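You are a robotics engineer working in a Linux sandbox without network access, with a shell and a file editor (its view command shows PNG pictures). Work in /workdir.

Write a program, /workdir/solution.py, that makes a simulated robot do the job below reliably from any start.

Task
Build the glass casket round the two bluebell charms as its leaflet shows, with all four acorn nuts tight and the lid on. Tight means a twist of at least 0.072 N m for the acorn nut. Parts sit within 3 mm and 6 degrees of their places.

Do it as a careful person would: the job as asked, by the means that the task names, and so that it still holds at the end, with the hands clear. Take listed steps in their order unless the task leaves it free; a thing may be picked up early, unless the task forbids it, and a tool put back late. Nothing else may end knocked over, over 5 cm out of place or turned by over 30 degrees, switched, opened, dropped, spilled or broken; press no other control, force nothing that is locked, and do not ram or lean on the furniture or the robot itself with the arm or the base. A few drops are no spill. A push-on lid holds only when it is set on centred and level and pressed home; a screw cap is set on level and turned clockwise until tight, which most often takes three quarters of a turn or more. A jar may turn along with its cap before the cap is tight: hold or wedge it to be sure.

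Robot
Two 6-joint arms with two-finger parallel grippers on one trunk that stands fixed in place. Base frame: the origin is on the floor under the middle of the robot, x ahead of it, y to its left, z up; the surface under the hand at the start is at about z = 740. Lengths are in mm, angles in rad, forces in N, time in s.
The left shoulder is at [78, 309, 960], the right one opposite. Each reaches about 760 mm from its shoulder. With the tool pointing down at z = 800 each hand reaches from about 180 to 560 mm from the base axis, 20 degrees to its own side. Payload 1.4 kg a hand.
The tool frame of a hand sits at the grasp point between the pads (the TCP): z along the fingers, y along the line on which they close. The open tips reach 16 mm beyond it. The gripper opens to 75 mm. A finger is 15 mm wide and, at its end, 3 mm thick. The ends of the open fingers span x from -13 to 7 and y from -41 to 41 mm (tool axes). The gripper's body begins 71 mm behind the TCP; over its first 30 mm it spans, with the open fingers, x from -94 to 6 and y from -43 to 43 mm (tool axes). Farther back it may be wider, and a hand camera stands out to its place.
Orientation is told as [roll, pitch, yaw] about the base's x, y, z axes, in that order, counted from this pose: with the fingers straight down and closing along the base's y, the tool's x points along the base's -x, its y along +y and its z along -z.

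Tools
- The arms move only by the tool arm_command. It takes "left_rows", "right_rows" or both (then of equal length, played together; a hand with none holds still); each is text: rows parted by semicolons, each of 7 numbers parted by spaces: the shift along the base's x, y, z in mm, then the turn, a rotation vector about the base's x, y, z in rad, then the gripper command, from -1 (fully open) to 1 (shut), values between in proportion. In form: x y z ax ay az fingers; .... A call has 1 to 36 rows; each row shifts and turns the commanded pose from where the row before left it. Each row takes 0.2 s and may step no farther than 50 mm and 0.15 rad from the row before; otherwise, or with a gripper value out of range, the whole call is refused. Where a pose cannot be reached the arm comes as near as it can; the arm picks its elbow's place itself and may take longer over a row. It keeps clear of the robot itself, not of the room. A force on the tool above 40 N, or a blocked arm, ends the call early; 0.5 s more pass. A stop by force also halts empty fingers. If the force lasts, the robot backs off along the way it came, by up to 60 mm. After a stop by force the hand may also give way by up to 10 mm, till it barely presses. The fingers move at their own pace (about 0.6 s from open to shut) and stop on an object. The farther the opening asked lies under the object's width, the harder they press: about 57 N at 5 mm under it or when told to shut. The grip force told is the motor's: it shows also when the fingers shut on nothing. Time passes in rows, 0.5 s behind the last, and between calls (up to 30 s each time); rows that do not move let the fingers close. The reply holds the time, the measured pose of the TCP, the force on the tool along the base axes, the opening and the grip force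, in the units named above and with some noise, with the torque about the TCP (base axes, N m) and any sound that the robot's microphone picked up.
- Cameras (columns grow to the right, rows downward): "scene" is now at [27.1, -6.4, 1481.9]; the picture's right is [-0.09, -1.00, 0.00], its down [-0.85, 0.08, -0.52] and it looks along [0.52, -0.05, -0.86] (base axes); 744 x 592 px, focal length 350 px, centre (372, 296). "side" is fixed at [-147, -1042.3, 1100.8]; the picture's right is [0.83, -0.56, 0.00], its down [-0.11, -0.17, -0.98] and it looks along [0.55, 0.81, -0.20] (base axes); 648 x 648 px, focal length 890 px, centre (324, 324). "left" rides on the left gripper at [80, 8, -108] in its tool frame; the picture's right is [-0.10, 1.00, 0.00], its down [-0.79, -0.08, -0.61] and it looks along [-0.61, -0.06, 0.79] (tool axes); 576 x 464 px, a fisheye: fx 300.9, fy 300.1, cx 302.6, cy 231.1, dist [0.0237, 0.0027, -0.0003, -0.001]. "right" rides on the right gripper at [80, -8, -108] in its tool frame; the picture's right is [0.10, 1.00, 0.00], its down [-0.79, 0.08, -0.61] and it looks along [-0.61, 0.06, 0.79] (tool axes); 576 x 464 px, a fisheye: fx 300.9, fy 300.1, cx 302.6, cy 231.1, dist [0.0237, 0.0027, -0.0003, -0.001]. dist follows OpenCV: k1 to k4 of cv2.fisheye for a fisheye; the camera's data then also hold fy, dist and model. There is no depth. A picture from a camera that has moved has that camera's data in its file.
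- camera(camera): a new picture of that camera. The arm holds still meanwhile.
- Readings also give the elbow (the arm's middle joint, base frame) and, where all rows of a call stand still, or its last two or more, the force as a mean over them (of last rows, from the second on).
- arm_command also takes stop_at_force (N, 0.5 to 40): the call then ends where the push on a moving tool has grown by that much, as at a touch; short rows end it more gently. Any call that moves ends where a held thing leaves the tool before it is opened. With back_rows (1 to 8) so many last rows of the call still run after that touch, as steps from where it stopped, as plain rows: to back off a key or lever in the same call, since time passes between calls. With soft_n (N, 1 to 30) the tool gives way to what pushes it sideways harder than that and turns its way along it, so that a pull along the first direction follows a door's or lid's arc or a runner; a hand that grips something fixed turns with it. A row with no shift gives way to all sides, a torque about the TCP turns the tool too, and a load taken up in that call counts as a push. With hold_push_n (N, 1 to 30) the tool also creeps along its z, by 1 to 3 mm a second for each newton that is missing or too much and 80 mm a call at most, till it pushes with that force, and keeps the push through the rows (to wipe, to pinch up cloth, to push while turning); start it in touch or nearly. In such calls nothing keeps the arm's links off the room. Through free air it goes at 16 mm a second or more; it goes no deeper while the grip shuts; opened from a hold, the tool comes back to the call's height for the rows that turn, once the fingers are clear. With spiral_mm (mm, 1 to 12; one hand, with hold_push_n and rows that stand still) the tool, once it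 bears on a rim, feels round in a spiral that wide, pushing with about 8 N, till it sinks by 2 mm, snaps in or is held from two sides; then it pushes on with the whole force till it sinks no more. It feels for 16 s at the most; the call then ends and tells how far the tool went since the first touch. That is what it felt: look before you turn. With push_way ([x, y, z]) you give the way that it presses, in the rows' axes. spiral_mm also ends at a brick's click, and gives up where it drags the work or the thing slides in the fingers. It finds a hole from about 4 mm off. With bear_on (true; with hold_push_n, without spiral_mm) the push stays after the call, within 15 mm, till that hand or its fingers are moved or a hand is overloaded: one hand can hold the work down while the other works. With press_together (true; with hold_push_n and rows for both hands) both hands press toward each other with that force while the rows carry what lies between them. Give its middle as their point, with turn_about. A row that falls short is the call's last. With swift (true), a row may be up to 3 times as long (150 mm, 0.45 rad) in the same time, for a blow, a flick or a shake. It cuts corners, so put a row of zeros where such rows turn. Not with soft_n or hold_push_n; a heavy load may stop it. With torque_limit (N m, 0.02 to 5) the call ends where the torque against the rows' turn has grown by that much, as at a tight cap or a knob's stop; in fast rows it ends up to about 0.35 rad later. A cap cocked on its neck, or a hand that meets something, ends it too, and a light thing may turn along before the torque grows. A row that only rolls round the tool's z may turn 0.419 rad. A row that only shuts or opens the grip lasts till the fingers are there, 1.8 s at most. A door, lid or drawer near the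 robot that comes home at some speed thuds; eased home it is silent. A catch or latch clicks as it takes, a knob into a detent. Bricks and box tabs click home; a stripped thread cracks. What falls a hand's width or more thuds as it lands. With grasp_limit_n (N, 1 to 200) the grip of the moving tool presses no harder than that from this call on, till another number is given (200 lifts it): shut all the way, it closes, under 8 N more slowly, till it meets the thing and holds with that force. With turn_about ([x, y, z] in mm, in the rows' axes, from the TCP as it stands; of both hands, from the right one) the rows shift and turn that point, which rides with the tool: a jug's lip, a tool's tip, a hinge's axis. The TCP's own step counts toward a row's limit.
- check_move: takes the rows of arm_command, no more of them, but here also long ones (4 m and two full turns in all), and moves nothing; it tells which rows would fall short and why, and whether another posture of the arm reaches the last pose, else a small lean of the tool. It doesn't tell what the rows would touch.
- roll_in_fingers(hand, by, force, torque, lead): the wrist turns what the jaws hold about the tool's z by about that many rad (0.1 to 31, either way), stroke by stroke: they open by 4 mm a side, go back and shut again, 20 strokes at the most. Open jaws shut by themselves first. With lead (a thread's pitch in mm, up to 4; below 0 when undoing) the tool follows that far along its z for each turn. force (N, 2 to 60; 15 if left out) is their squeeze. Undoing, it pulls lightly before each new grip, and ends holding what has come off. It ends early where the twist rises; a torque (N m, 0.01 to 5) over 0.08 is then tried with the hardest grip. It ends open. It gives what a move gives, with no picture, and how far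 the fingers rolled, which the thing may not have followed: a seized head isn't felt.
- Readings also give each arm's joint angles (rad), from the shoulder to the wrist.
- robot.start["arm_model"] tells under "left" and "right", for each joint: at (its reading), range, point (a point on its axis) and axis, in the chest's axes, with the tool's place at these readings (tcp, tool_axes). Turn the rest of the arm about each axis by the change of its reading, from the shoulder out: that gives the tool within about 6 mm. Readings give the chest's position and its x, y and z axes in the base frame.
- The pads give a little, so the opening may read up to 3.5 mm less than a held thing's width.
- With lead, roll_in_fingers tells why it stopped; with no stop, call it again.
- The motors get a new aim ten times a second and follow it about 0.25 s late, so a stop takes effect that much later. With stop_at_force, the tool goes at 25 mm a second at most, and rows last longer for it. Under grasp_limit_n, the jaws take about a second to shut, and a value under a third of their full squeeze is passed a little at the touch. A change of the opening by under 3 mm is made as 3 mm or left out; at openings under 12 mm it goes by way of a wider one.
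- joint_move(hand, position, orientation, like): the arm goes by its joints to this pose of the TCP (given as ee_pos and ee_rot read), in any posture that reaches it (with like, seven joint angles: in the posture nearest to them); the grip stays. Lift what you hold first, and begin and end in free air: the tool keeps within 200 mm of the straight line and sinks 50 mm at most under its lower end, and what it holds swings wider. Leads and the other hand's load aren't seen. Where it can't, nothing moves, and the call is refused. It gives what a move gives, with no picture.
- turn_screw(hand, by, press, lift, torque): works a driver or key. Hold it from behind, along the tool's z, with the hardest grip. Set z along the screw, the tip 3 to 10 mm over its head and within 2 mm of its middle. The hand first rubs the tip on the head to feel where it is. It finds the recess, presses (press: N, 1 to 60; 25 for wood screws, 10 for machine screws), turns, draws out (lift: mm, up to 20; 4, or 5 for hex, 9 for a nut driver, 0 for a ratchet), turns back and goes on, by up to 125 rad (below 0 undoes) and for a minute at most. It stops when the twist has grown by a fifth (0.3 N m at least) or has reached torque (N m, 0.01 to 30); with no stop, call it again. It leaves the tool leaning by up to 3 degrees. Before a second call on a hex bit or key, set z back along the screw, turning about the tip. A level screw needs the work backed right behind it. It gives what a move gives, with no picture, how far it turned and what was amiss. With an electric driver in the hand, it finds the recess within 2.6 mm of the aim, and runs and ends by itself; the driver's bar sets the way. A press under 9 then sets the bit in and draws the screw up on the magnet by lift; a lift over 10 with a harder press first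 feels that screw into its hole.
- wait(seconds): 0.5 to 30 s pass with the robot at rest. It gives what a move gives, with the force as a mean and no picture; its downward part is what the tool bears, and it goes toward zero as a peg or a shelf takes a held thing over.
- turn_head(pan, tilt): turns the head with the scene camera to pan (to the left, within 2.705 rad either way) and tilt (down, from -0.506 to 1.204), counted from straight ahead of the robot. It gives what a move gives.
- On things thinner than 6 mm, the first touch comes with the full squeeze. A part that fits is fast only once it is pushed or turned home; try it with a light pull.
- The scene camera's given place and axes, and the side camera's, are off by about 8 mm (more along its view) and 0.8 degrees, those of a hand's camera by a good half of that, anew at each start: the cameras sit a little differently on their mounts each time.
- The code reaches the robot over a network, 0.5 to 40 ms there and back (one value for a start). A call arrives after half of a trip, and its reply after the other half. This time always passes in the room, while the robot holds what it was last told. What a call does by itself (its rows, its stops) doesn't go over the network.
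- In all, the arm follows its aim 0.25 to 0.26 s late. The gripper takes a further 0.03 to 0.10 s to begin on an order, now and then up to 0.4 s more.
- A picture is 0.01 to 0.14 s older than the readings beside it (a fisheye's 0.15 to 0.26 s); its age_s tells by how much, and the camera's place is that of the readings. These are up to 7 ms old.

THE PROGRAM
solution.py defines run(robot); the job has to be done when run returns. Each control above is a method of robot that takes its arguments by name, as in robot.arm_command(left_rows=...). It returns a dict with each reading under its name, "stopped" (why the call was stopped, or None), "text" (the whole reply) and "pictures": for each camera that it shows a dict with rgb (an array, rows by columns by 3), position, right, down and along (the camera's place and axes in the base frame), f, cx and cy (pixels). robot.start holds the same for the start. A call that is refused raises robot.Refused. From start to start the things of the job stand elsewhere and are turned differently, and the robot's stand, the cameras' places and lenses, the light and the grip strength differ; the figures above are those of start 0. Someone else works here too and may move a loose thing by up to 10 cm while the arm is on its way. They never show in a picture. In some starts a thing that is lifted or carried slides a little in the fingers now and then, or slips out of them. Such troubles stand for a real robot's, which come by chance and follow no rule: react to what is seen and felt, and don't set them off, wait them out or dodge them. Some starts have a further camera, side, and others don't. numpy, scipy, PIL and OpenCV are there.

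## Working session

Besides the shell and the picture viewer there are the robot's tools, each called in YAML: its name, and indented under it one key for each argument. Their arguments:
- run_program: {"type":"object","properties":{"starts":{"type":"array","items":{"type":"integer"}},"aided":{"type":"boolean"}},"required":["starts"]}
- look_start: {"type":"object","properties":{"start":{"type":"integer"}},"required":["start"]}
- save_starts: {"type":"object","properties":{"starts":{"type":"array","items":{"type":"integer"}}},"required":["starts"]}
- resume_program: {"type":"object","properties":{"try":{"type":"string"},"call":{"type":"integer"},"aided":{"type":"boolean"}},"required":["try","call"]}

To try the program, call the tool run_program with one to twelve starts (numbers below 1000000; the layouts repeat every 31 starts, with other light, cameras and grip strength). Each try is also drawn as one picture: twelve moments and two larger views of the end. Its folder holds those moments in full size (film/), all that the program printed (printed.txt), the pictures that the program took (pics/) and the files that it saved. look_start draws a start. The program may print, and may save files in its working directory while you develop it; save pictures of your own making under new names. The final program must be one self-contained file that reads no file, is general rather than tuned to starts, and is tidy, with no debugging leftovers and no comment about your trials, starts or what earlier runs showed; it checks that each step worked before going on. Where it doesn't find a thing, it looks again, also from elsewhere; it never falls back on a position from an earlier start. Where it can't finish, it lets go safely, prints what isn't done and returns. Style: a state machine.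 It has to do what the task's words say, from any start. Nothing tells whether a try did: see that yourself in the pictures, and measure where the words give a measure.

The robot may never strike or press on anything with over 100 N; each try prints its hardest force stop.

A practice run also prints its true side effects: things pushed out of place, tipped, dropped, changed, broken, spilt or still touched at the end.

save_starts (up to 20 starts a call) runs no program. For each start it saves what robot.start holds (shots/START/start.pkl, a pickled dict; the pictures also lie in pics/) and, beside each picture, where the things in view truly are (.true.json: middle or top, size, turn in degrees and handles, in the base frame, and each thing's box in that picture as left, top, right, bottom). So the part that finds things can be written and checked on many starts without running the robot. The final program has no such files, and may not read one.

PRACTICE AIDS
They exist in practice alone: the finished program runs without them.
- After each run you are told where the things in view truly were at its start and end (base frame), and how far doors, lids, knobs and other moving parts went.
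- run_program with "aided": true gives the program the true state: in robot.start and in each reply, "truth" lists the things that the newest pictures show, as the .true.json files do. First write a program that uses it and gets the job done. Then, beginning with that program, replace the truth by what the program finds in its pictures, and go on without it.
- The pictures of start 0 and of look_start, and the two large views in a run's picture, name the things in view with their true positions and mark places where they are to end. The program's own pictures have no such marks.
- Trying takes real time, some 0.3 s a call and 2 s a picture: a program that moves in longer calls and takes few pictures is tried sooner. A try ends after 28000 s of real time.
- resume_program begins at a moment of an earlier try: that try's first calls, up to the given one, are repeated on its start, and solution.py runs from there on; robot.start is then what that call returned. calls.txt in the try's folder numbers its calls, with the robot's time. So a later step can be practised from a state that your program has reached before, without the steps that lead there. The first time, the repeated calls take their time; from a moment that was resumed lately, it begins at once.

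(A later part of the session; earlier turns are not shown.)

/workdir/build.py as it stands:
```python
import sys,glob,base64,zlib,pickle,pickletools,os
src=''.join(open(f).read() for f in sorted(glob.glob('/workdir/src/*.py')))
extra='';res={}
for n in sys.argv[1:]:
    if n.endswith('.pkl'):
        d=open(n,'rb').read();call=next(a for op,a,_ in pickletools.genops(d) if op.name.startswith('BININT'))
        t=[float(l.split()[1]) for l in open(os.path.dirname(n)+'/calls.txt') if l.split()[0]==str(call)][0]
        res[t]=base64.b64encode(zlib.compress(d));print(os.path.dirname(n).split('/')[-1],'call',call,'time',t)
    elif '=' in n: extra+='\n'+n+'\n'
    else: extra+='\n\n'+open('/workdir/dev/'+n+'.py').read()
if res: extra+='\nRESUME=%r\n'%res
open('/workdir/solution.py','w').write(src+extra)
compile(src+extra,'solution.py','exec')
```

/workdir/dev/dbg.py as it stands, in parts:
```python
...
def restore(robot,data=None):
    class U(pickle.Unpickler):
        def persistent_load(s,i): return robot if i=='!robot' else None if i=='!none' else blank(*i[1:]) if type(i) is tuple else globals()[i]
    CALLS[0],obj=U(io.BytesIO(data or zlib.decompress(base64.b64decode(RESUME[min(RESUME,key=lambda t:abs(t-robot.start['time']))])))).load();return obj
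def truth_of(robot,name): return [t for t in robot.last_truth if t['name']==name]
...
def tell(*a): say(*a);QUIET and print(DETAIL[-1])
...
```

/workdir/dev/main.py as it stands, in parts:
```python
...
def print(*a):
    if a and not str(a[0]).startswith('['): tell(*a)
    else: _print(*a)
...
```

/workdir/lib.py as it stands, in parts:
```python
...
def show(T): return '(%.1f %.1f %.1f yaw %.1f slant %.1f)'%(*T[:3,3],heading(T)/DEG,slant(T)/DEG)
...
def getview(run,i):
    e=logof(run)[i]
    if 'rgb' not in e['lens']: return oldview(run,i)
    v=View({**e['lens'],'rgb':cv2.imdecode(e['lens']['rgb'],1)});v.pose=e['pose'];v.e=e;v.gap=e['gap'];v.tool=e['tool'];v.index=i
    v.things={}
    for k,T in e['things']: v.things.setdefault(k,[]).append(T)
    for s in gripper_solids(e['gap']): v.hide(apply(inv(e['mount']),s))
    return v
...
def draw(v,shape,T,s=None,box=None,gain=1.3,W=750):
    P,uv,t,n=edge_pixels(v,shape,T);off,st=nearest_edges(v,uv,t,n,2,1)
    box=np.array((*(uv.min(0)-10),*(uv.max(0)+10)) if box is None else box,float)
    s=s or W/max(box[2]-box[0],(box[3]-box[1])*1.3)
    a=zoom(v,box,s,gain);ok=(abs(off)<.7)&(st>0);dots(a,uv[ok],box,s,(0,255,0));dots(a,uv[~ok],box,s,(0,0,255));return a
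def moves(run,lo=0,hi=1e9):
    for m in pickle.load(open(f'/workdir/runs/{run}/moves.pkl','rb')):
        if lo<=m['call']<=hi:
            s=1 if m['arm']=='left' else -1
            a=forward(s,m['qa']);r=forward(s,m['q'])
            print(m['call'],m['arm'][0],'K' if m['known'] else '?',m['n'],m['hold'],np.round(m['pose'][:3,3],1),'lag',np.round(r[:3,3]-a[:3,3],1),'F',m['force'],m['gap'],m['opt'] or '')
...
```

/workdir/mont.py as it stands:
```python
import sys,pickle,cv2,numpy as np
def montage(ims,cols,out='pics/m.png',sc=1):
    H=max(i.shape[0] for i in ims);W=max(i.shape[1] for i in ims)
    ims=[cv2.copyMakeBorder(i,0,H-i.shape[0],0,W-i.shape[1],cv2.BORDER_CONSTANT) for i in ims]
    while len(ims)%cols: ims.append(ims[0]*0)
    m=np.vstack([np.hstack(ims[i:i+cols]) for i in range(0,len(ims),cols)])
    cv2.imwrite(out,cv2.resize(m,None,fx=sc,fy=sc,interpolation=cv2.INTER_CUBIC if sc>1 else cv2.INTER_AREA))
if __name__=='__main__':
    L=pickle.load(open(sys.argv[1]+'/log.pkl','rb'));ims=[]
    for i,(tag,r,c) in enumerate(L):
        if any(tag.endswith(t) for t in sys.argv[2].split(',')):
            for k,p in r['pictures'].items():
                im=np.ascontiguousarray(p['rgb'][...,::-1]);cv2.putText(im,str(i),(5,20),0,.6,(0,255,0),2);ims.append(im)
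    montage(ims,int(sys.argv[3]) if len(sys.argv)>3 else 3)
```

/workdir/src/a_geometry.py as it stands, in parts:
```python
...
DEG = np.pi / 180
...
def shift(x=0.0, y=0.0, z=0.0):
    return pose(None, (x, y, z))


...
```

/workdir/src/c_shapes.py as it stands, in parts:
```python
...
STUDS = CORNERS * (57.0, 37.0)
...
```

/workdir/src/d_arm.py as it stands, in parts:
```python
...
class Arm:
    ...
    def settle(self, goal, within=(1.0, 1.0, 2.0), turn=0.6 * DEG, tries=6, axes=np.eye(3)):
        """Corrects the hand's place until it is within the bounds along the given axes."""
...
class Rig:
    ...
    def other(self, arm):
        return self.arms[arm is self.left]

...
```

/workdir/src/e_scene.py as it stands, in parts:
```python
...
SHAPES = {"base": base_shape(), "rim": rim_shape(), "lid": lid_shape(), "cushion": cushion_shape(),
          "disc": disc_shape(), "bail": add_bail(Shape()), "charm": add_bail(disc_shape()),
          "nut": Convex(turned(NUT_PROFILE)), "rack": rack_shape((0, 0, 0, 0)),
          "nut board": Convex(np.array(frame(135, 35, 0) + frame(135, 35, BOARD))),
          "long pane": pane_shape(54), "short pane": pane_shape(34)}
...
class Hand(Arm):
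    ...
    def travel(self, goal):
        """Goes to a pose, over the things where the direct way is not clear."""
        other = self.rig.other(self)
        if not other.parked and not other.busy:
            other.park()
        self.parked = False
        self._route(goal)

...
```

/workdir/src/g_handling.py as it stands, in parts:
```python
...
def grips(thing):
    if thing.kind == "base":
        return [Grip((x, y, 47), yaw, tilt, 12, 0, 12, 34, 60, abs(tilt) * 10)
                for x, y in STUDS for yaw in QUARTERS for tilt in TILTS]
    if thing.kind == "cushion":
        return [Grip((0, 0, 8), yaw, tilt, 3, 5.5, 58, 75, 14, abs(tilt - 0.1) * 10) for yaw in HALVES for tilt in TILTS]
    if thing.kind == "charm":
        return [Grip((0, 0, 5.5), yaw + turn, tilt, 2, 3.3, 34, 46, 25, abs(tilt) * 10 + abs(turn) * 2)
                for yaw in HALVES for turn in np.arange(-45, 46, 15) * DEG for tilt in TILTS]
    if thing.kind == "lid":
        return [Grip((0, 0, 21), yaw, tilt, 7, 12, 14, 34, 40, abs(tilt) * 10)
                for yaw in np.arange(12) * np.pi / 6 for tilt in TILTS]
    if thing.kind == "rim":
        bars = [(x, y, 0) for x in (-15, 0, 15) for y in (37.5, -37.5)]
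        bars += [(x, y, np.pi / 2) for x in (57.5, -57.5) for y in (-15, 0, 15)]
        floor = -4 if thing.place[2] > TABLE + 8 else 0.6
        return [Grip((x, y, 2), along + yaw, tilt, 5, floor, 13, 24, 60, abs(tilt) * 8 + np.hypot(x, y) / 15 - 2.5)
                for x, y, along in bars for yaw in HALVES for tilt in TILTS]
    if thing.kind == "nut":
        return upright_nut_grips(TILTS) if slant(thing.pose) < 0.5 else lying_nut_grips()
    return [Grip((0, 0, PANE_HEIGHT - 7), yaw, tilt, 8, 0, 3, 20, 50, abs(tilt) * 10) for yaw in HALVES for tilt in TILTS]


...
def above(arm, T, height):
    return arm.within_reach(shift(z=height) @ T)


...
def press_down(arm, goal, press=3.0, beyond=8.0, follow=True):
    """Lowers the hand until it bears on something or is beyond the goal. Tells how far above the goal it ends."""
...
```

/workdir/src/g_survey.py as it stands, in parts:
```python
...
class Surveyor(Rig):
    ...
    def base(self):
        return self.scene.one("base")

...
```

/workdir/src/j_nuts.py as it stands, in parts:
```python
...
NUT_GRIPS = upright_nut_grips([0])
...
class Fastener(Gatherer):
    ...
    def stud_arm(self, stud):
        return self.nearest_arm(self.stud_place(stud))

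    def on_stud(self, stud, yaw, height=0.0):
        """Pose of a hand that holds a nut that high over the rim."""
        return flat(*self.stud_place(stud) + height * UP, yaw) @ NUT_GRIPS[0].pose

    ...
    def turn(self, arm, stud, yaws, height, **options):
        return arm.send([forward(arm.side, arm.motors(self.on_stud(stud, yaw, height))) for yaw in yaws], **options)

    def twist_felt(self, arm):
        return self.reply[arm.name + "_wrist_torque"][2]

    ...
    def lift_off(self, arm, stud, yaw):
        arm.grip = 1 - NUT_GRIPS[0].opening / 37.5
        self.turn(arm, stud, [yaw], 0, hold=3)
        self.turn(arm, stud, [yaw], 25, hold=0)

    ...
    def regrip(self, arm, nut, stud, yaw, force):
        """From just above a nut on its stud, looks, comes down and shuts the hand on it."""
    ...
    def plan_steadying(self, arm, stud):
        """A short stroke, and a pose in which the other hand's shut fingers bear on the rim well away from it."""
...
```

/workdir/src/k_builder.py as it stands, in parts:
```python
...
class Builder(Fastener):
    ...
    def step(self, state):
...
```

```bash
cd /workdir; head -12 runs/032_start0/detail.txt; cat > t.py <<'EOF'
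from lib import *
moves('032_start0',884,946)
moves('032_start0',1016,1032)
EOF
python3 t.py | cut -c1-150
```

```text
[883] nuts [0, 3]
[883]    steady (array([-66., -15.]), 50, 96, 9)
[886] sight left base True (0.32 0.08 -0.11 | 0.00 0.00 0.00) 46 46
[897]    helper -1.98 (6.41 -3.02 -1.98 | -1.73 -2.65 -0.08) [-0.5 -0.2  2.9]
[898] sight right base True (1.08 -0.39 -0.19 | 0.00 0.00 -0.67) None 47
[898]    nut height 0.49 -1.5 0.16 [-0.01  0.01 -1.61] base (1.08 -0.39 -0.19 | 0.00 0.00 -0.67) turned 2325.0
[912]    felt [0.04, 0.04, 0.07, 0.08, 0.01, 0.02, 0.07, 0.08, 0.08] 11.4
[916] sight right base True (-0.30 0.01 0.13 | 0.00 0.00 0.25) None 48
[916]    nut height 0.5 -1.5 0.22 [-0.23  0.16 -0.89] base (-0.30 0.01 0.13 | 0.00 0.00 0.25) turned 2325.0
[931]    felt [-0.03, 0.01, 0.15, 0.09, 0.16, 0.13, 0.15, 0.11, 0.15] 12.0
[935] sight right base True (-0.21 0.00 0.14 | 0.00 0.00 -0.47) None 49
[935]    nut height 0.45 -1.5 0.19 [-0.28  0.18 -1.08] base (-0.21 0.00 0.14 | 0.00 0.00 -0.47) turned 2325.0
884 r K 21 2 [417.6 -47.2 848.8] lag [ 1.5 -1.2  2.8] F [ 0.1 -0.1 -0.5] 26.1 
885 l K 21 2 [358.   74.5 853.3] lag [ 2.6  0.7 -1.7] F [0.1 0.4 0.8] 0.0 
887 l K 6 1 [353.7  72.5 825. ] lag [ 1.  -0.  -1.5] F [-0.1  0.3  0.5] 0.0 
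888 l K 1 1 [353.5  73.  823.5] lag [-0.2  0.5 -3. ] F [-1.2 -1.1  1. ] 0.0 
889 l K 1 1 [354.8  72.3 823.9] lag [-0.5  0.  -2.7] F [-0.4  1.   0.8] 0.0 
890 l K 1 1 [356.4  72.6 820. ] lag [ 0.8 -0.6 -1.6] F [-0.2 -0.8  1.3] 0.0 
891 l K 1 1 [356.7  73.1 817.9] lag [ 1.8 -0.7 -1.1] F [ 0.4 -0.2  0. ] 0.0 
892 l K 1 1 [355.6  74.2 815.5] lag [ 1.4  0.2 -1. ] F [-0.6 -0.9  0.6] 0.0 
893 l K 1 1 [356.8  73.6 813.8] lag [ 2.8 -0.1 -0.2] F [-1.  -0.2  0.7] 0.0 
894 l K 1 1 [357.9  72.7 813.5] lag [ 4.3 -1.2  1.9] F [-0.5  0.7  1.4] 0.0 
895 l K 1 1 [359.5  71.8 813.3] lag [ 6.6 -2.7  4.2] F [0.2 0.8 2.1] 0.0 
896 l K 1 1 [360.9  71.1 813.2] lag [ 8.2 -3.3  6.6] F [-1.8 -0.2  2.3] 0.0 
897 l K 1 1 [361.7  70.3 812.9] lag [ 9.1 -4.1  8.8] F [-0.5 -0.2  2.9] 0.0 
899 r K 6 1 [417.8 -44.7 826.5] lag [2.6 0.3 5.6] F [0.6 0.4 1.1] 26.1 
900 r K 1 1 [415.2 -46.6 819.5] lag [ 1.4 -0.3  3.4] F [ 0.4 -0.1 -0.5] 26.1 
901 r K 1 1 [417.1 -44.6 822.3] lag [1.9 1.8 3.9] F [ 5.6  4.2 -0.4] 26.1 
902 r K 1 0 [416.3 -45.8 823.5] lag [ 1.6 -0.1  1.2] F [-2.5 -2.7 -0.7] 26.1 
903 r K 0 2 [416.5 -44.6 824.4] lag [1.9 1.  2.1] F [-1.1 -0.2  0.5] 12.0 {'grasp_limit_n': 40}
904 r K 1 2 [416.8 -44.4 824.2] lag [0.6 1.2 7.5] F [-1.9 -0.7  2.6] 12.0 
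905 r K 1 2 [416.8 -44.3 824.2] lag [0.6 1.2 7.5] F [0.2 0.6 0.7] 12.0 
906 r K 1 2 [417.5 -44.6 824.1] lag [1.3 1.  7.4] F [1.  1.  2.7] 12.0 
907 r K 1 2 [417.6 -45.  823.9] lag [1.3 0.7 7.1] F [-1.1 -0.5  0.6] 12.0 
908 r K 1 2 [418.2 -45.2 823.9] lag [1.8 0.7 7.1] F [1.4 1.9 2.6] 11.7 
909 r K 1 2 [417.9 -45.1 823.5] lag [1.5 0.9 6.8] F [-2.9 -2.2  0.9] 11.4 
910 r K 1 2 [418.7 -45.8 823.5] lag [2.2 0.3 6.8] F [0.3 1.3 3. ] 11.4 
911 r K 1 2 [418.6 -46.4 823.5] lag [ 2.1 -0.1  6.8] F [2.1 1.3 1.8] 11.4 
912 r K 1 2 [418.3 -46.9 823.4] lag [ 1.8 -0.5  6.7] F [ 0.3 -0.5  2.4] 11.4 
913 r K 1 3 [417.3 -46.9 822.6] lag [ 0.9 -0.5  1.9] F [ 1.4  1.  -0.2] 26.4 
914 r K 1 0 [416.4 -47.8 842.5] lag [-0.1 -1.5 -3.3] F [-1.7 -0.9 -1.8] 26.4 
915 r K 9 2 [420.  -48.  847.8] lag [ 3.  -1.2  2.1] F [ 0.  -0.6 -0.6] 26.4 
917 r K 6 1 [416.1 -45.1 827.2] lag [ 2.6 -0.4  5.4] F [-0.3  0.7 -0.2] 26.4 
918 r K 1 1 [415.8 -44.9 823.9] lag [2.6 0.2 7.4] F [0.1 0.3 0.5] 26.4 
919 r K 1 1 [415.4 -45.6 819.7] lag [2.2 0.5 5.2] F [ 0.5 -0.6  0. ] 26.4 
920 r K 1 1 [415.9 -45.3 820.3] lag [1.9 0.2 3.6] F [-1.1 -1.   0.3] 26.4 
921 r K 1 0 [415.3 -46.1 822. ] lag [ 1.7 -1.1  1.7] F [ 0.2  0.7 -0.6] 26.4 
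922 r K 0 2 [416.4 -44.7 822.8] lag [2.7 0.6 2.5] F [ 2.7  1.5 -0.3] 12.0 {'grasp_limit_n': 40}
923 r K 1 2 [416.4 -44.9 822.3] lag [0.4 0.4 5.4] F [-2.2 -0.8  0.3] 12.0 
924 r K 1 2 [416.6 -45.3 822.3] lag [0.6 0.  5.4] F [-1.1  0.5  0.2] 11.4 
925 r K 1 2 [416.6 -45.5 822.2] lag [ 0.4 -0.2  5.3] F [-1.9 -1.4  0.1] 11.4 
926 r K 1 2 [416.8 -45.5 822.1] lag [ 0.5 -0.   5.2] F [0.6 1.  0.8] 11.4 
927 r K 1 2 [417.2 -46.  822.1] lag [ 0.8 -0.4  5.2] F [1.5 1.3 1.7] 11.4 
928 r K 1 2 [417.2 -46.3 821.9] lag [ 0.7 -0.6  5. ] F [ 1.1 -0.2  0.1] 11.4 
929 r K 1 2 [416.3 -46.9 821.4] lag [-0.1 -1.1  4.5] F [-6.8 -3.5 -0.1] 11.4 
930 r K 1 2 [417.1 -47.  821.3] lag [ 0.6 -1.1  4.4] F [-3.7 -2.3  1.7] 12.0 
931 r K 1 2 [416.9 -46.8 821.6] lag [ 0.4 -0.7  4.6] F [0.5 1.2 1.6] 12.0 
932 r K 1 3 [417.7 -45.9 822.5] lag [1.3 0.2 1.6] F [-0.6 -0.3 -0.8] 26.1 
933 r K 1 0 [417.3 -47.3 843. ] lag [ 0.9 -1.2 -3. ] F [-4.4 -2.6 -1.7] 26.1 
934 r K 9 2 [420.5 -47.9 849.4] lag [ 3.7 -1.3  3.5] F [-0.6 -1.  -0.8] 26.1 
936 r K 6 1 [414.9 -46.7 826. ] lag [ 2.7 -1.8  5.5] F [-4.5 -3.4 -0.8] 26.1 
937 r K 1 1 [416.4 -45.7 823.4] lag [ 3.6 -1.   6.9] F [-3.4 -1.6 -0.2] 26.1 
938 r K 1 1 [416.4 -45.3 822. ] lag [ 3.4 -0.4  6.9] F [-0.1 -0.7  0.9] 26.1 
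939 r K 1 0 [415.5 -46.2 824.1] lag [ 2.4 -1.3  2.1] F [-3.9 -4.5 -0.1] 26.1 
940 r K 0 2 [416.3 -44.5 824.8] lag [3.5 0.1 2.8] F [3.4 1.3 0.4] 11.4 {'grasp_limit_n': 40}
941 r K 1 2 [416.5 -44.9 824.4] lag [1.  0.9 7.4] F [-1.9 -0.9  2. ] 11.4 
942 r K 1 2 [416.4 -45.  824.4] lag [0.9 0.5 7.4] F [-0.1 -0.2  1.3] 11.4 
943 r K 1 2 [416.2 -45.5 824.2] lag [0.6 0.1 7.2] F [-1.7 -0.5  0.8] 11.7 
944 r K 1 3 [418.5 -44.8 827.1] lag [3.  0.9 6.1] F [-0.2  0.5 -0.2] 25.5 
945 r K 1 0 [416.8 -45.6 845. ] lag [ 0.8  0.7 -1. ] F [-5.8 -4.8 -1.2] 25.5 
946 l K 9 1 [353.4  73.9 852.4] lag [ 0.6 -0.  -5.3] F [ 0.2 -0.2 -1.2] 0.0 
1017 r K 1 1 [374.2  10.4 837.8] lag [3.4 0.  2.2] F [-0.3  0.8  0. ] 12.6 
1018 r K 1 1 [373.1   9.5 834.9] lag [ 3.  -0.7  1.8] F [ 0.2 -0.6  0.4] 12.6 
1019 r K 1 1 [374.   10.1 834. ] lag [ 3.3 -0.6  3.4] F [ 0.3  0.1 -0.5] 12.6 
1020 r K 1 1 [373.4   9.9 831.1] lag [ 3.  -0.8  3. ] F [ 0.   0.  -0.6] 12.6 
1021 r K 1 1 [373.7  10.3 829.2] lag [ 3.1 -0.6  3.6] F [-0.1  0.7 -0.2] 12.6 
1022 r K 1 1 [373.8  10.3 828.8] lag [ 3.4 -0.5  5.7] F [-1.3 -1.7  0.3] 12.6 
1023 r K 1 1 [373.9  10.4 828.7] lag [ 3.4 -0.4  8.1] F [-1.2 -0.2  0.7] 12.6 
1024 r K 1 1 [373.9  10.6 828.6] lag [ 3.3 -0.1 10.5] F [1.  1.1 2.3] 12.6 
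1025 r K 1 1 [373.9  10.6 828.5] lag [ 3.3 -0.1 12.9] F [2.  2.  5.6] 12.6 
1026 r K 1 1 [373.9  10.6 828.3] lag [ 3.3 -0.1 15.2] F [1.6 1.6 5.5] 12.6 
1027 r K 1 1 [374.   10.5 828.2] lag [ 3.6 -0.4 17.7] F [1.6 2.  6.1] 12.6 
1028 r K 1 1 [374.3  10.7 827.7] lag [ 4.  -0.4 19.7] F [1.8 2.6 7. ] 12.6 
1029 r K 0 2 [374.   10.4 822.1] lag [ 3.6 -0.3 14. ] F [-0.5 -2.6  3.1] 33.6 
1030 r K 8 1 [373.6   9.7 874.8] lag [ 3.2 -1.  -2.2] F [ 0.9 -0.3  0.2] 33.6 
1031 r K 0 1 [373.6   9.7 874.8] lag [ 3.2 -1.  -2.2] F [-0.4 -1.1 -0.2] 33.6 
```

View /workdir/runs/032_start0/film.png

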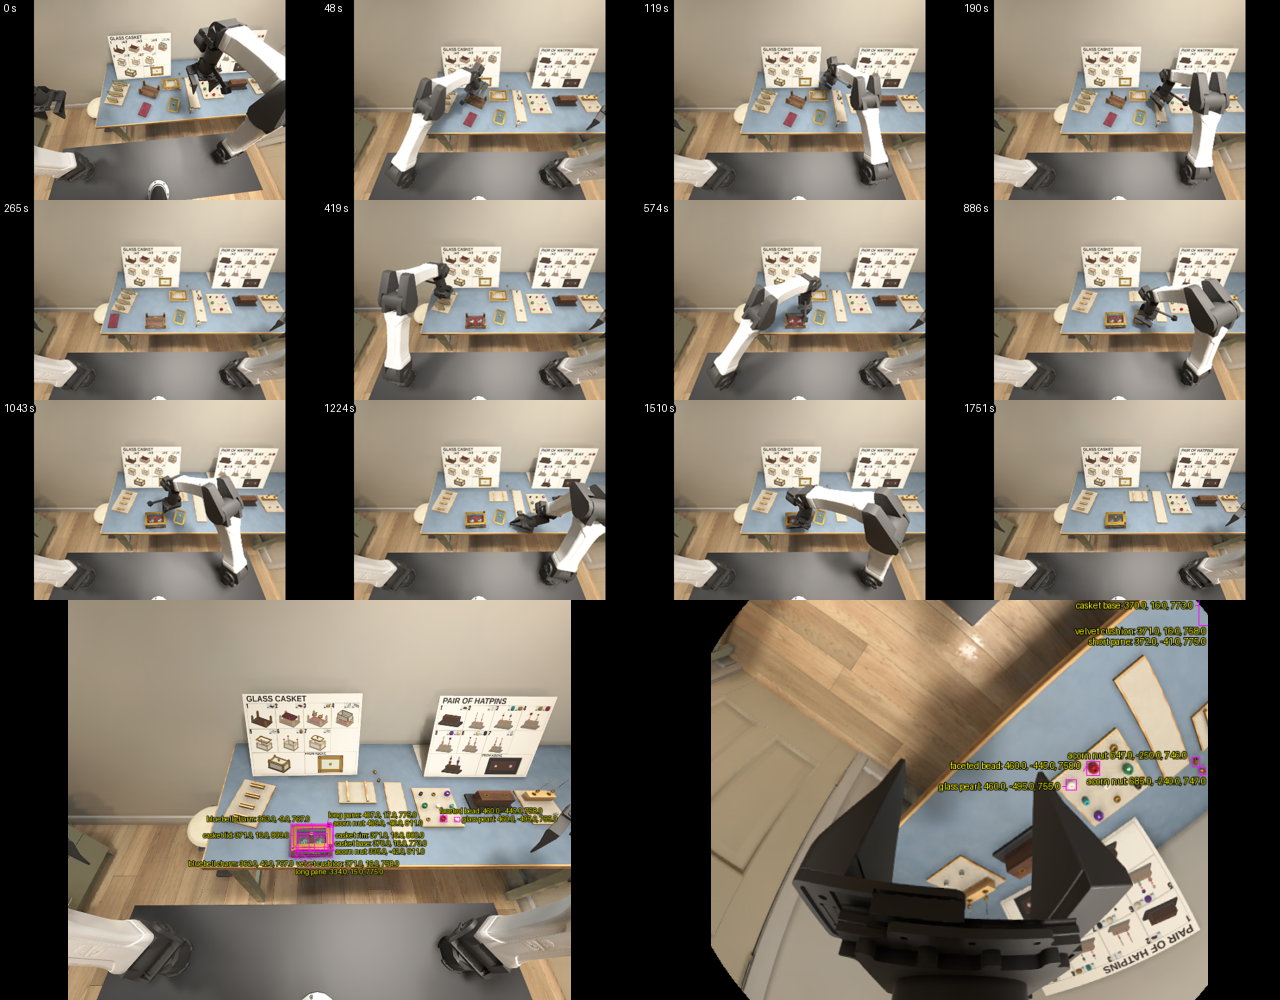

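```bash
cd /workdir; cat > dev/e7.py <<'EOF'
@guarded
def run(robot):
    self,state=restore(robot);w=self
    stud=STUDS[3];nut=w.nuts[3]
    arm = self.stud_arm(stud)
    helper, (yaws, bearing) = self.other(arm), self.plan_steadying(arm, stud)
    arm.grip, helper.grip = 1 - NUT_GRIPS[0].opening / 37.5, 1.0
    arm.travel(self.on_stud(stud, yaws[0], 25))
    arm.busy = helper.busy = True
    helper.travel(above(helper, self.base.pose @ bearing, 40))
    helper.settle(shift(z=10) @ self.base.pose @ bearing, (1.5, 1.5, 3), 1.5 * DEG, 4)
    press_down(helper, self.base.pose @ bearing, 5, beyond=4)
    def tr():
        robot.camera(camera='scene');robot.camera(camera='right')
        print([(t['centre'],t['yaw']) for t in robot.last_truth if t['name'] in('acorn nut','casket base') and t['centre'][2]>770])
    tr();print(truth_of(robot,'acorn nut')[0])
    for force in(25,30,40,40,50,60,200,200,200):
        height, felt = self.regrip(arm, nut, stud, yaws[0], force), []
        for yaw in yaws:
            self.turn(arm, stud, [yaw], height - 5,hold=5)
            felt.append(self.twist_felt(arm))
        print(force,self.reply['right_grip_force'],felt,arm.gap)
        self.lift_off(arm, stud, yaw)
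        self.turn(arm, stud, yaws[::-1], 25)
        tr()
    print(self.reply['text'])
EOF
python3 build.py dbg runs/032_start0/ck_0989_tight.pkl QUIET=True e7
```

```text
032_start0 call 989 time 1686.1
```

resume_program:
  try: "032_start0"
  call: 989
  aided: true

```text
start 0: the program ran to its end; ended at 1943 s after 186 calls; force stops 0; side effects: casket rim is still touched; picture: runs/033_start0/film.png
truly, at the start (base frame, mm): casket base middle [533.0, 13.0, 773.0], turned -116.0 degrees; velvet cushion middle [390.0, 52.0, 746.0], turned 155.0 degrees; bluebell charm middle [571.0, -310.0, 754.0], turned -86.0 degrees; bluebell charm middle [356.0, -260.0, 749.0], turned 58.0 degrees; long pane middle [608.0, 225.0, 771.0], turned -105.0 degrees; short pane middle [562.0, 237.0, 771.0], turned -105.0 degrees; long pane middle [516.0, 250.0, 771.0], turned -105.0 degrees; short pane middle [469.0, 263.0, 771.0], turned -105.0 degrees; casket rim middle [585.0, -155.0, 759.0], turned -90.0 degrees; casket lid middle [408.0, -147.0, 753.0], turned -18.0 degrees; acorn nut middle [617.0, -306.0, 755.0], turned 154.0 degrees; acorn nut middle [685.0, -240.0, 747.0], turned -150.0 degrees; acorn nut middle [642.0, -256.0, 747.0], turned -6.0 degrees; acorn nut middle [515.0, -321.0, 755.0], turned 73.0 degrees; acorn board middle [506.0, -298.0, 744.0], turned -92.0 degrees; fluted bead middle [460.0, -395.0, 752.0], turned 0.0 degrees
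truly, at the end (base frame, mm): casket base middle [359.0, 13.0, 773.0], turned -129.0 degrees; velvet cushion middle [360.0, 13.0, 758.0], turned 51.0 degrees; bluebell charm middle [337.0, -1.0, 767.0], turned 49.0 degrees; bluebell charm middle [370.0, 39.0, 767.0], turned 46.0 degrees; long pane middle [331.0, 37.0, 775.0], turned -129.0 degrees; short pane middle [323.0, -30.0, 775.0], turned -39.0 degrees; long pane middle [388.0, -10.0, 775.0], turned -129.0 degrees; short pane middle [395.0, 58.0, 775.0], turned -39.0 degrees; casket rim middle [359.0, 13.0, 800.0], turned 51.0 degrees; casket lid middle [408.0, -147.0, 753.0], turned -18.0 degrees; acorn nut middle [294.0, -7.0, 811.0], turned -113.0 degrees; acorn nut middle [685.0, -240.0, 747.0], turned -150.0 degrees; acorn nut middle [647.0, -250.0, 746.0], turned 68.0 degrees; acorn nut middle [351.0, -54.0, 811.0], turned 117.0 degrees; pane board middle [539.0, 244.0, 750.0], turned -105.0 degrees; rim board middle [585.0, -155.0, 748.0], turned -90.0 degrees
12.0), ([409.0, -40.0, 811.0], 157.0)]
{'name': 'acorn nut', 'centre': [335.0, -42.0, 811.0], 'size': [13.0, 13.0, 18.0], 'yaw': 12.0, 'tilt': 0, 'foot_top_z': [802.0, 820.0]}
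25 26.4 [0.02, 0.0, 0.01, 0.07, 0.16, 0.13, 0.13, 0.03, -0.01] 11.7
[([370.0, 16.0, 773.0], -88.0), ([335.0, -42.0, 811.0], 12.0), ([409.0, -40.0, 811.0], 157.0)]
30 30.0 [0.04, 0.08, 0.05, 0.07, 0.08, 0.15, 0.07, 0.02, 0.03] 12.0
[([370.0, 16.0, 773.0], -88.0), ([335.0, -42.0, 811.0], 10.0), ([409.0, -40.0, 811.0], 157.0)]
40 33.3 [0.02, 0.07, 0.01, 0.03, 0.13, 0.15, 0.15, 0.06, 0.06] 12.0
[([369.0, 16.0, 773.0], -90.0), ([333.0, -41.0, 811.0], 8.0), ([407.0, -41.0, 811.0], 156.0)]
40 37.0 [0.03, 0.14, 0.07, 0.05, 0.11, 0.15, 0.33, 0.16, 0.07] 12.0
[([369.0, 16.0, 773.0], -90.0), ([333.0, -41.0, 811.0], 3.0), ([407.0, -41.0, 811.0], 156.0)]
50 44.8 [0.08, 0.13, 0.1, 0.1, 0.03, 0.09, 0.16, 0.17, 0.14] 11.7
[([365.0, 18.0, 773.0], -96.0), ([323.0, -35.0, 811.0], -16.0), ([397.0, -43.0, 811.0], 150.0)]
60 57.0 [0.02, 0.09, 0.13, 0.18, 0.2, 0.18, 0.2, 0.19, 0.16] 11.4
[([362.0, 19.0, 773.0], -102.0), ([313.0, -29.0, 811.0], -61.0), ([386.0, -44.0, 811.0], 144.0)]
200 57.8 [-0.02, 0.11, 0.16, 0.16, 0.2, 0.22, 0.18, 0.16, 0.12] 12.0
[([361.0, 18.0, 773.0], -112.0), ([305.0, -21.0, 811.0], -87.0), ([374.0, -49.0, 811.0], 134.0)]
200 57.1 [0.06, 0.18, 0.14, 0.08, 0.03, 0.17, 0.18, 0.2, 0.21] 11.7
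[([359.0, 16.0, 773.0], -120.0), ([299.0, -15.0, 811.0], -100.0), ([363.0, -52.0, 811.0], 126.0)]
200 57.2 [0.03, 0.21, 0.18, 0.18, 0.17, 0.16, 0.07, 0.07, 0.14] 11.1
[([359.0, 13.0, 773.0], -129.0), ([294.0, -7.0, 811.0], -113.0), ([351.0, -54.0, 811.0], 117.0)]
time: 1942.5
left_ee_pos: [381.0, 78.6, 810.3]
left_ee_rot: [-0.904, 0.052, 0.07]
left_force: [-0.5, 0.3, 3.1]
left_mean force: [-0.02, 0.0, 3.12]
left_wrist_torque: [0.0, -0.03, -0.03]
left_finger_gap: 0.0
left_grip_force: 43.6
left_joint angles: [0.237, 0.654, 0.0, 2.004, 0.161, 0.71, 0.483]
left_elbow: [235.0, 257.0, 1170.1]
right_ee_pos: [299.5, -8.6, 851.2]
right_ee_rot: [0.019, 0.007, 0.143]
right_force: [-4.0, -4.2, 0.0]
right_mean force: [-1.7, -1.41, 0.19]
right_wrist_torque: [0.07, 0.01, 0.02]
right_finger_gap: 26.1
right_grip_force: 0.0
right_joint angles: [0.803, 0.611, 0.0, 1.545, 0.979, 1.552, 0.66]
right_elbow: [179.0, -176.8, 1176.0]
right joints allow a turn about the tool's z of: [1.396, -2.793]
chest position: [-0.1, 0.0, 959.9]
chest axes: [[1.0, 0.0, 0.0], [0.0, 1.0, 0.0], [0.0, 0.0, 1.0]]
head pan, tilt: [0.0, 0.949]
```

```bash
cd /workdir; grep -i sound runs/033_start0/detail.txt
sed -i 's/Grip((0, 0, 8), yaw, tilt, 3, 5.5, 58, 75, 14,/Grip((0, 0, 8), yaw, tilt, 3, 4.5, 58, 75, 35,/' src/g_handling.py
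cat > dev/e8.py <<'EOF'
@guarded
def run(robot):
    w,state=restore(robot)
    s=w.step(state);tell(state,'->',s)
EOF
python3 build.py dbg runs/031_start8/ck_0072_place_base.pkl runs/031_start6/ck_0129_fit_cushion.pkl QUIET=False e8; grep -n "" runs/031_start8/detail.txt | sed -n '/^[0-9]*:\[7[2-9]\]/p;/^[0-9]*:\[8[0-4]\]/p' | cut -c1-200; cat > t.py <<'EOF'
from lib import *
moves('031_start8',73,82)
moves('031_start6',130,138)
EOF
python3 t.py
```

```text
031_start8 call 72 time 183.3
031_start6 call 129 time 280.7
62:[72]    study r charm 0.05 (705.0 -224.6 746.5 yaw -149.4 slant 24.4) [ 710. -221.]
63:[72]    study r nut 1.08 (719.0 -216.9 746.4 yaw 178.7 slant 90.0) [ 710. -221.]
64:[72] CHECKPOINT 0072_place_base
65:[72] STATE place_base 190 183.3
66:[72] site (370.0 10.0 740.0 yaw 90.0 slant 0.0) 6.02
67:[72] take cushion right tilt 15 cost 7.21 (399.9 73.5 739.8 yaw -167.0 slant 0.0) -> (376.0 -468.0 740.0 yaw 60.0 slant 0.0)
68:[74] sight right cushion True (0.48 0.55 0.48 | 0.00 0.00 0.18) 2 2
69:[81] STOP arm_command stopped in row 7 (right hand): the held thing left the tool; the commanded pose is now the measured one
70:[81] place_base: the right arm was stopped: stopped in row 7 (right hand): the held thing left the tool; the commanded pose is now the measured one
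71:[81] CHECKPOINT 0081_recover
72:[81] STATE recover 220 208.6
73:[84] recover: the cushion slipped out of the fingers
74:[84] CHECKPOINT 0084_recover
75:[84] STATE recover 229 220.1
73 r K 22 2 [400.6  71.3 810.4] lag [ 2.1 -0.6  5.1] F [0.1 0.  0.9] 75.0 
75 r K 7 1 [397.2  73.8 764.3] lag [ 1.3 -0.3  2.7] F [-0.5 -1.7  0.6] 75.0 
76 r K 1 0 [397.2  73.9 764.6] lag [ 1.4 -0.3  0.3] F [-0.4  0.1 -0.2] 75.0 
77 r K 0 2 [397.8  74.4 766.2] lag [1.9 0.3 1.9] F [0.8 0.4 0.4] 57.5 {'grasp_limit_n': 14}
78 r K 7 1 [394.3  71.6 792.2] lag [-1.6 -2.5 -8.9] F [ 0.   0.4 -1.6] 57.5 
79 r K 1 1 [397.6  74.2 797.6] lag [-1.8 -2.7 -7.4] F [0.  0.1 0.1] 57.5 
81 r ? 45 2 [ 381.3 -465.2  815.5] lag [0. 0. 0.] F [ 0.3 -1.1  0.9] 39.8 
130 l K 20 2 [442.7 180.3 807.1] lag [0.9 1.6 2.9] F [-1.8 -0.1  1. ] 74.2 
132 l K 7 1 [442.  175.9 766.1] lag [ 1.4 -0.6  3.9] F [0.  0.4 0.6] 74.2 
133 l K 1 1 [441.7 178.2 762. ] lag [1.3 0.3 3.7] F [-4.3  0.5  1. ] 74.2 
134 l K 1 0 [441.2 177.8 762.9] lag [ 0.6 -0.8  0.9] F [ 2.  -0.4 -0.6] 74.2 
135 l K 0 2 [440.6 178.5 763.1] lag [ 0. -0.  1.] F [ 0.  -0.2 -0.3] 57.6 {'grasp_limit_n': 14}
136 l K 7 1 [437.9 179.2 792.6] lag [-2.7  0.8 -5.7] F [ 0.3  0.2 -0.7] 57.6 
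137 l ? 46 2 [383.   45.3 866. ] lag [0. 0. 0.] F [-4.7  4.9 -0.4] 36.8 
```

resume_program:
  try: "031_start8"
  call: 72
  aided: true

```text
start 8: the program ran to its end; ended at 218 s after 17 calls; force stops 0; side effects: none; picture: runs/034_start8/film.png
truly, at the start (base frame, mm): casket base middle [528.0, 63.0, 773.0], turned -81.0 degrees; velvet cushion middle [405.0, 63.0, 746.0], turned 11.0 degrees; bluebell charm middle [640.0, -301.0, 754.0], turned -139.0 degrees; bluebell charm middle [350.0, -378.0, 746.0], turned -158.0 degrees; long pane middle [524.0, 243.0, 771.0], turned -86.0 degrees; short pane middle [476.0, 239.0, 771.0], turned -86.0 degrees; long pane middle [429.0, 236.0, 771.0], turned -86.0 degrees; short pane middle [381.0, 232.0, 771.0], turned -86.0 degrees; casket rim middle [585.0, -155.0, 759.0], turned -90.0 degrees; casket lid middle [459.0, -144.0, 753.0], turned 77.0 degrees; acorn nut middle [617.0, -33.0, 747.0], turned -16.0 degrees; acorn nut middle [344.0, -255.0, 747.0], turned 51.0 degrees; acorn nut middle [345.0, -317.0, 747.0], turned -167.0 degrees; acorn nut middle [707.0, -235.0, 747.0], turned 177.0 degrees; acorn board middle [510.0, -295.0, 744.0], turned -90.0 degrees; fluted bead middle [460.0, -395.0, 752.0], turned 0.0 degrees
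truly, at the end (base frame, mm): casket base middle [528.0, 63.0, 773.0], turned -81.0 degrees; velvet cushion middle [368.0, -472.0, 746.0], turned -121.0 degrees; bluebell charm middle [640.0, -301.0, 754.0], turned -139.0 degrees; bluebell charm middle [350.0, -378.0, 746.0], turned -158.0 degrees; long pane middle [524.0, 243.0, 771.0], turned -86.0 degrees; short pane middle [476.0, 239.0, 771.0], turned -86.0 degrees; long pane middle [429.0, 236.0, 771.0], turned -86.0 degrees; short pane middle [381.0, 232.0, 771.0], turned -86.0 degrees; casket rim middle [585.0, -155.0, 759.0], turned -90.0 degrees; casket lid middle [459.0, -144.0, 753.0], turned 77.0 degrees; acorn nut middle [617.0, -33.0, 747.0], turned -16.0 degrees; acorn nut middle [344.0, -255.0, 747.0], turned 51.0 degrees; acorn nut middle [345.0, -317.0, 747.0], turned -167.0 degrees; acorn nut middle [707.0, -235.0, 747.0], turned 177.0 degrees; faceted bead middle [460.0, -445.0, 758.0], turned 0.0 degrees; glass pearl middle [460.0, -495.0, 755.0], turned 0.0 degrees
[72] site (370.0 10.0 740.0 yaw 90.0 slant 0.0) 6.02
[72] take cushion right tilt 15 cost 7.21 (399.9 73.5 739.8 yaw -167.0 slant 0.0) -> (376.0 -468.0 740.0 yaw 60.0 slant 0.0)
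[74] sight right cushion True (0.74 0.67 0.51 | 0.00 0.00 0.12) 2 2
[81]    hold cushion 0.27 101 (-0.77 0.23 2.21 | 0.75 3.65 0.40)
[87]    down 3.75
[89] place_base -> place_base
[89] real time 31.42
```

resume_program:
  try: "031_start6"
  call: 129
  aided: true

```text
start 6: the program ran to its end; ended at 342 s after 51 calls; force stops 0; side effects: none; picture: runs/035_start6/film.png
truly, at the start (base frame, mm): casket base middle [554.0, 144.0, 773.0], turned -174.0 degrees; velvet cushion middle [392.0, 207.0, 746.0], turned 50.0 degrees; bluebell charm middle [359.0, -230.0, 746.0], turned 4.0 degrees; bluebell charm middle [481.0, -31.0, 746.0], turned 15.0 degrees; long pane middle [554.0, 419.0, 771.0], turned -71.0 degrees; short pane middle [509.0, 403.0, 771.0], turned -71.0 degrees; long pane middle [463.0, 387.0, 771.0], turned -71.0 degrees; short pane middle [418.0, 371.0, 771.0], turned -71.0 degrees; casket rim middle [590.0, 8.0, 759.0], turned -90.0 degrees; casket lid middle [367.0, 2.0, 753.0], turned -29.0 degrees; acorn nut middle [417.0, 88.0, 747.0], turned 129.0 degrees; acorn nut middle [347.0, 96.0, 747.0], turned 19.0 degrees; acorn nut middle [408.0, -176.0, 755.0], turned -4.0 degrees; acorn nut middle [726.0, -98.0, 747.0], turned -55.0 degrees; glass pearl middle [460.0, -345.0, 755.0], turned 0.0 degrees; faceted bead middle [460.0, -295.0, 758.0], turned 0.0 degrees
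truly, at the end (base frame, mm): casket base middle [379.0, -7.0, 773.0], turned -92.0 degrees; velvet cushion middle [380.0, -8.0, 758.0], turned -92.0 degrees; bluebell charm middle [359.0, -230.0, 746.0], turned 4.0 degrees; bluebell charm middle [481.0, -31.0, 746.0], turned 15.0 degrees; long pane middle [554.0, 419.0, 771.0], turned -71.0 degrees; short pane middle [509.0, 403.0, 771.0], turned -71.0 degrees; long pane middle [463.0, 387.0, 771.0], turned -71.0 degrees; short pane middle [418.0, 371.0, 771.0], turned -71.0 degrees; casket rim middle [590.0, 8.0, 759.0], turned -90.0 degrees; casket lid middle [370.0, -390.0, 753.0], turned 178.0 degrees; acorn nut middle [417.0, 88.0, 747.0], turned 129.0 degrees; acorn nut middle [347.0, 96.0, 747.0], turned 19.0 degrees; acorn nut middle [408.0, -176.0, 755.0], turned -4.0 degrees; acorn nut middle [726.0, -98.0, 747.0], turned -55.0 degrees; acorn board middle [510.0, -145.0, 744.0], turned -90.0 degrees; rim board middle [590.0, 8.0, 748.0], turned -90.0 degrees
[129] take cushion left tilt 5 cost 0.86 (441.7 178.0 739.4 yaw 53.2 slant 0.0) -> (369.3 -0.9 752.6 yaw -90.0 slant 0.0)
[131] sight left cushion True (0.04 0.16 0.13 | 0.00 0.00 -0.06) None 4
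[140]    hold cushion 0.23 99 (-0.10 -0.38 0.74 | -1.47 4.88 -0.97)
[140] sight left base True (0.61 0.81 0.34 | 0.00 0.00 -0.11) 3 3
[140]    miss [ -1.44  -0.04 -17.48] [-5.    1.61 -1.65]
[151]    hold cushion 0.24 101 (1.60 0.48 3.62 | 1.19 0.05 0.87)
[151] sight left base True (1.86 1.37 -1.17 | 0.00 0.00 0.03) 3 3
[151]    miss [1.6  0.34 2.03] [-0.   -0.96  1.11]
[161]    hold cushion 0.36 101 (0.66 0.06 -0.79 | -0.09 0.42 -0.04)
[161] sight left base True (0.40 -0.27 1.36 | 0.00 0.00 -0.06) 3 3
[161]    miss [ 0.17 -1.77  3.05] [-0.57  0.17 -0.02]
[167]    hold cushion 0.34 101 (-0.26 0.05 0.10 | 0.28 0.14 0.09)
[167] sight left base True (-0.55 -1.17 0.25 | 0.00 0.00 -0.13) 3 3
[167]    miss [-0.39 -0.88  0.53] [-0.45 -0.41 -0.16]
[176]    lay 2.92 (0.61 -0.11 2.92 | -0.58 -0.43 0.08)
[180] sight left base True (0.10 0.22 -0.35 | 0.00 0.00 -0.08) None 5
[180]    left cushion 0.48 [0.33 0.8  0.64] [-0.57  0.4  -0.26]
[180] fit_cushion -> fit_charms
[180] real time 65.63
```

```bash
cd /workdir; cat > t.py <<'EOF'
from lib import *
ims=[]
for run,i in(('034_start8',81),('035_start6',140),('035_start6',151),('035_start6',167)):
    v=getview(run,i);T=v.things['cushion'][0]
    print([ (t['centre'],t['yaw'],t['tilt']) for t in v.e['truth'] if 'cushion' in t['name']],show(T))
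    ims.append(draw(v,SHAPES['cushion'],T,box=(130,110,480,400),s=2))
montage(ims,2)
EOF
python3 t.py
```

```text
[([370.0, -474.0, 770.0], -122.0, 0)] (378.0 -467.1 766.4 yaw 60.2 slant 0.1)
[([380.0, -7.0, 776.0], -91.0, 1)] (371.6 0.4 775.6 yaw -89.6 slant 0.2)
[([376.0, -8.0, 760.0], -93.0, 1)] (369.7 0.2 758.0 yaw -90.1 slant 0.1)
[([379.0, -7.0, 761.0], -92.0, 0)] (371.9 1.0 757.5 yaw -90.0 slant 0.3)
```

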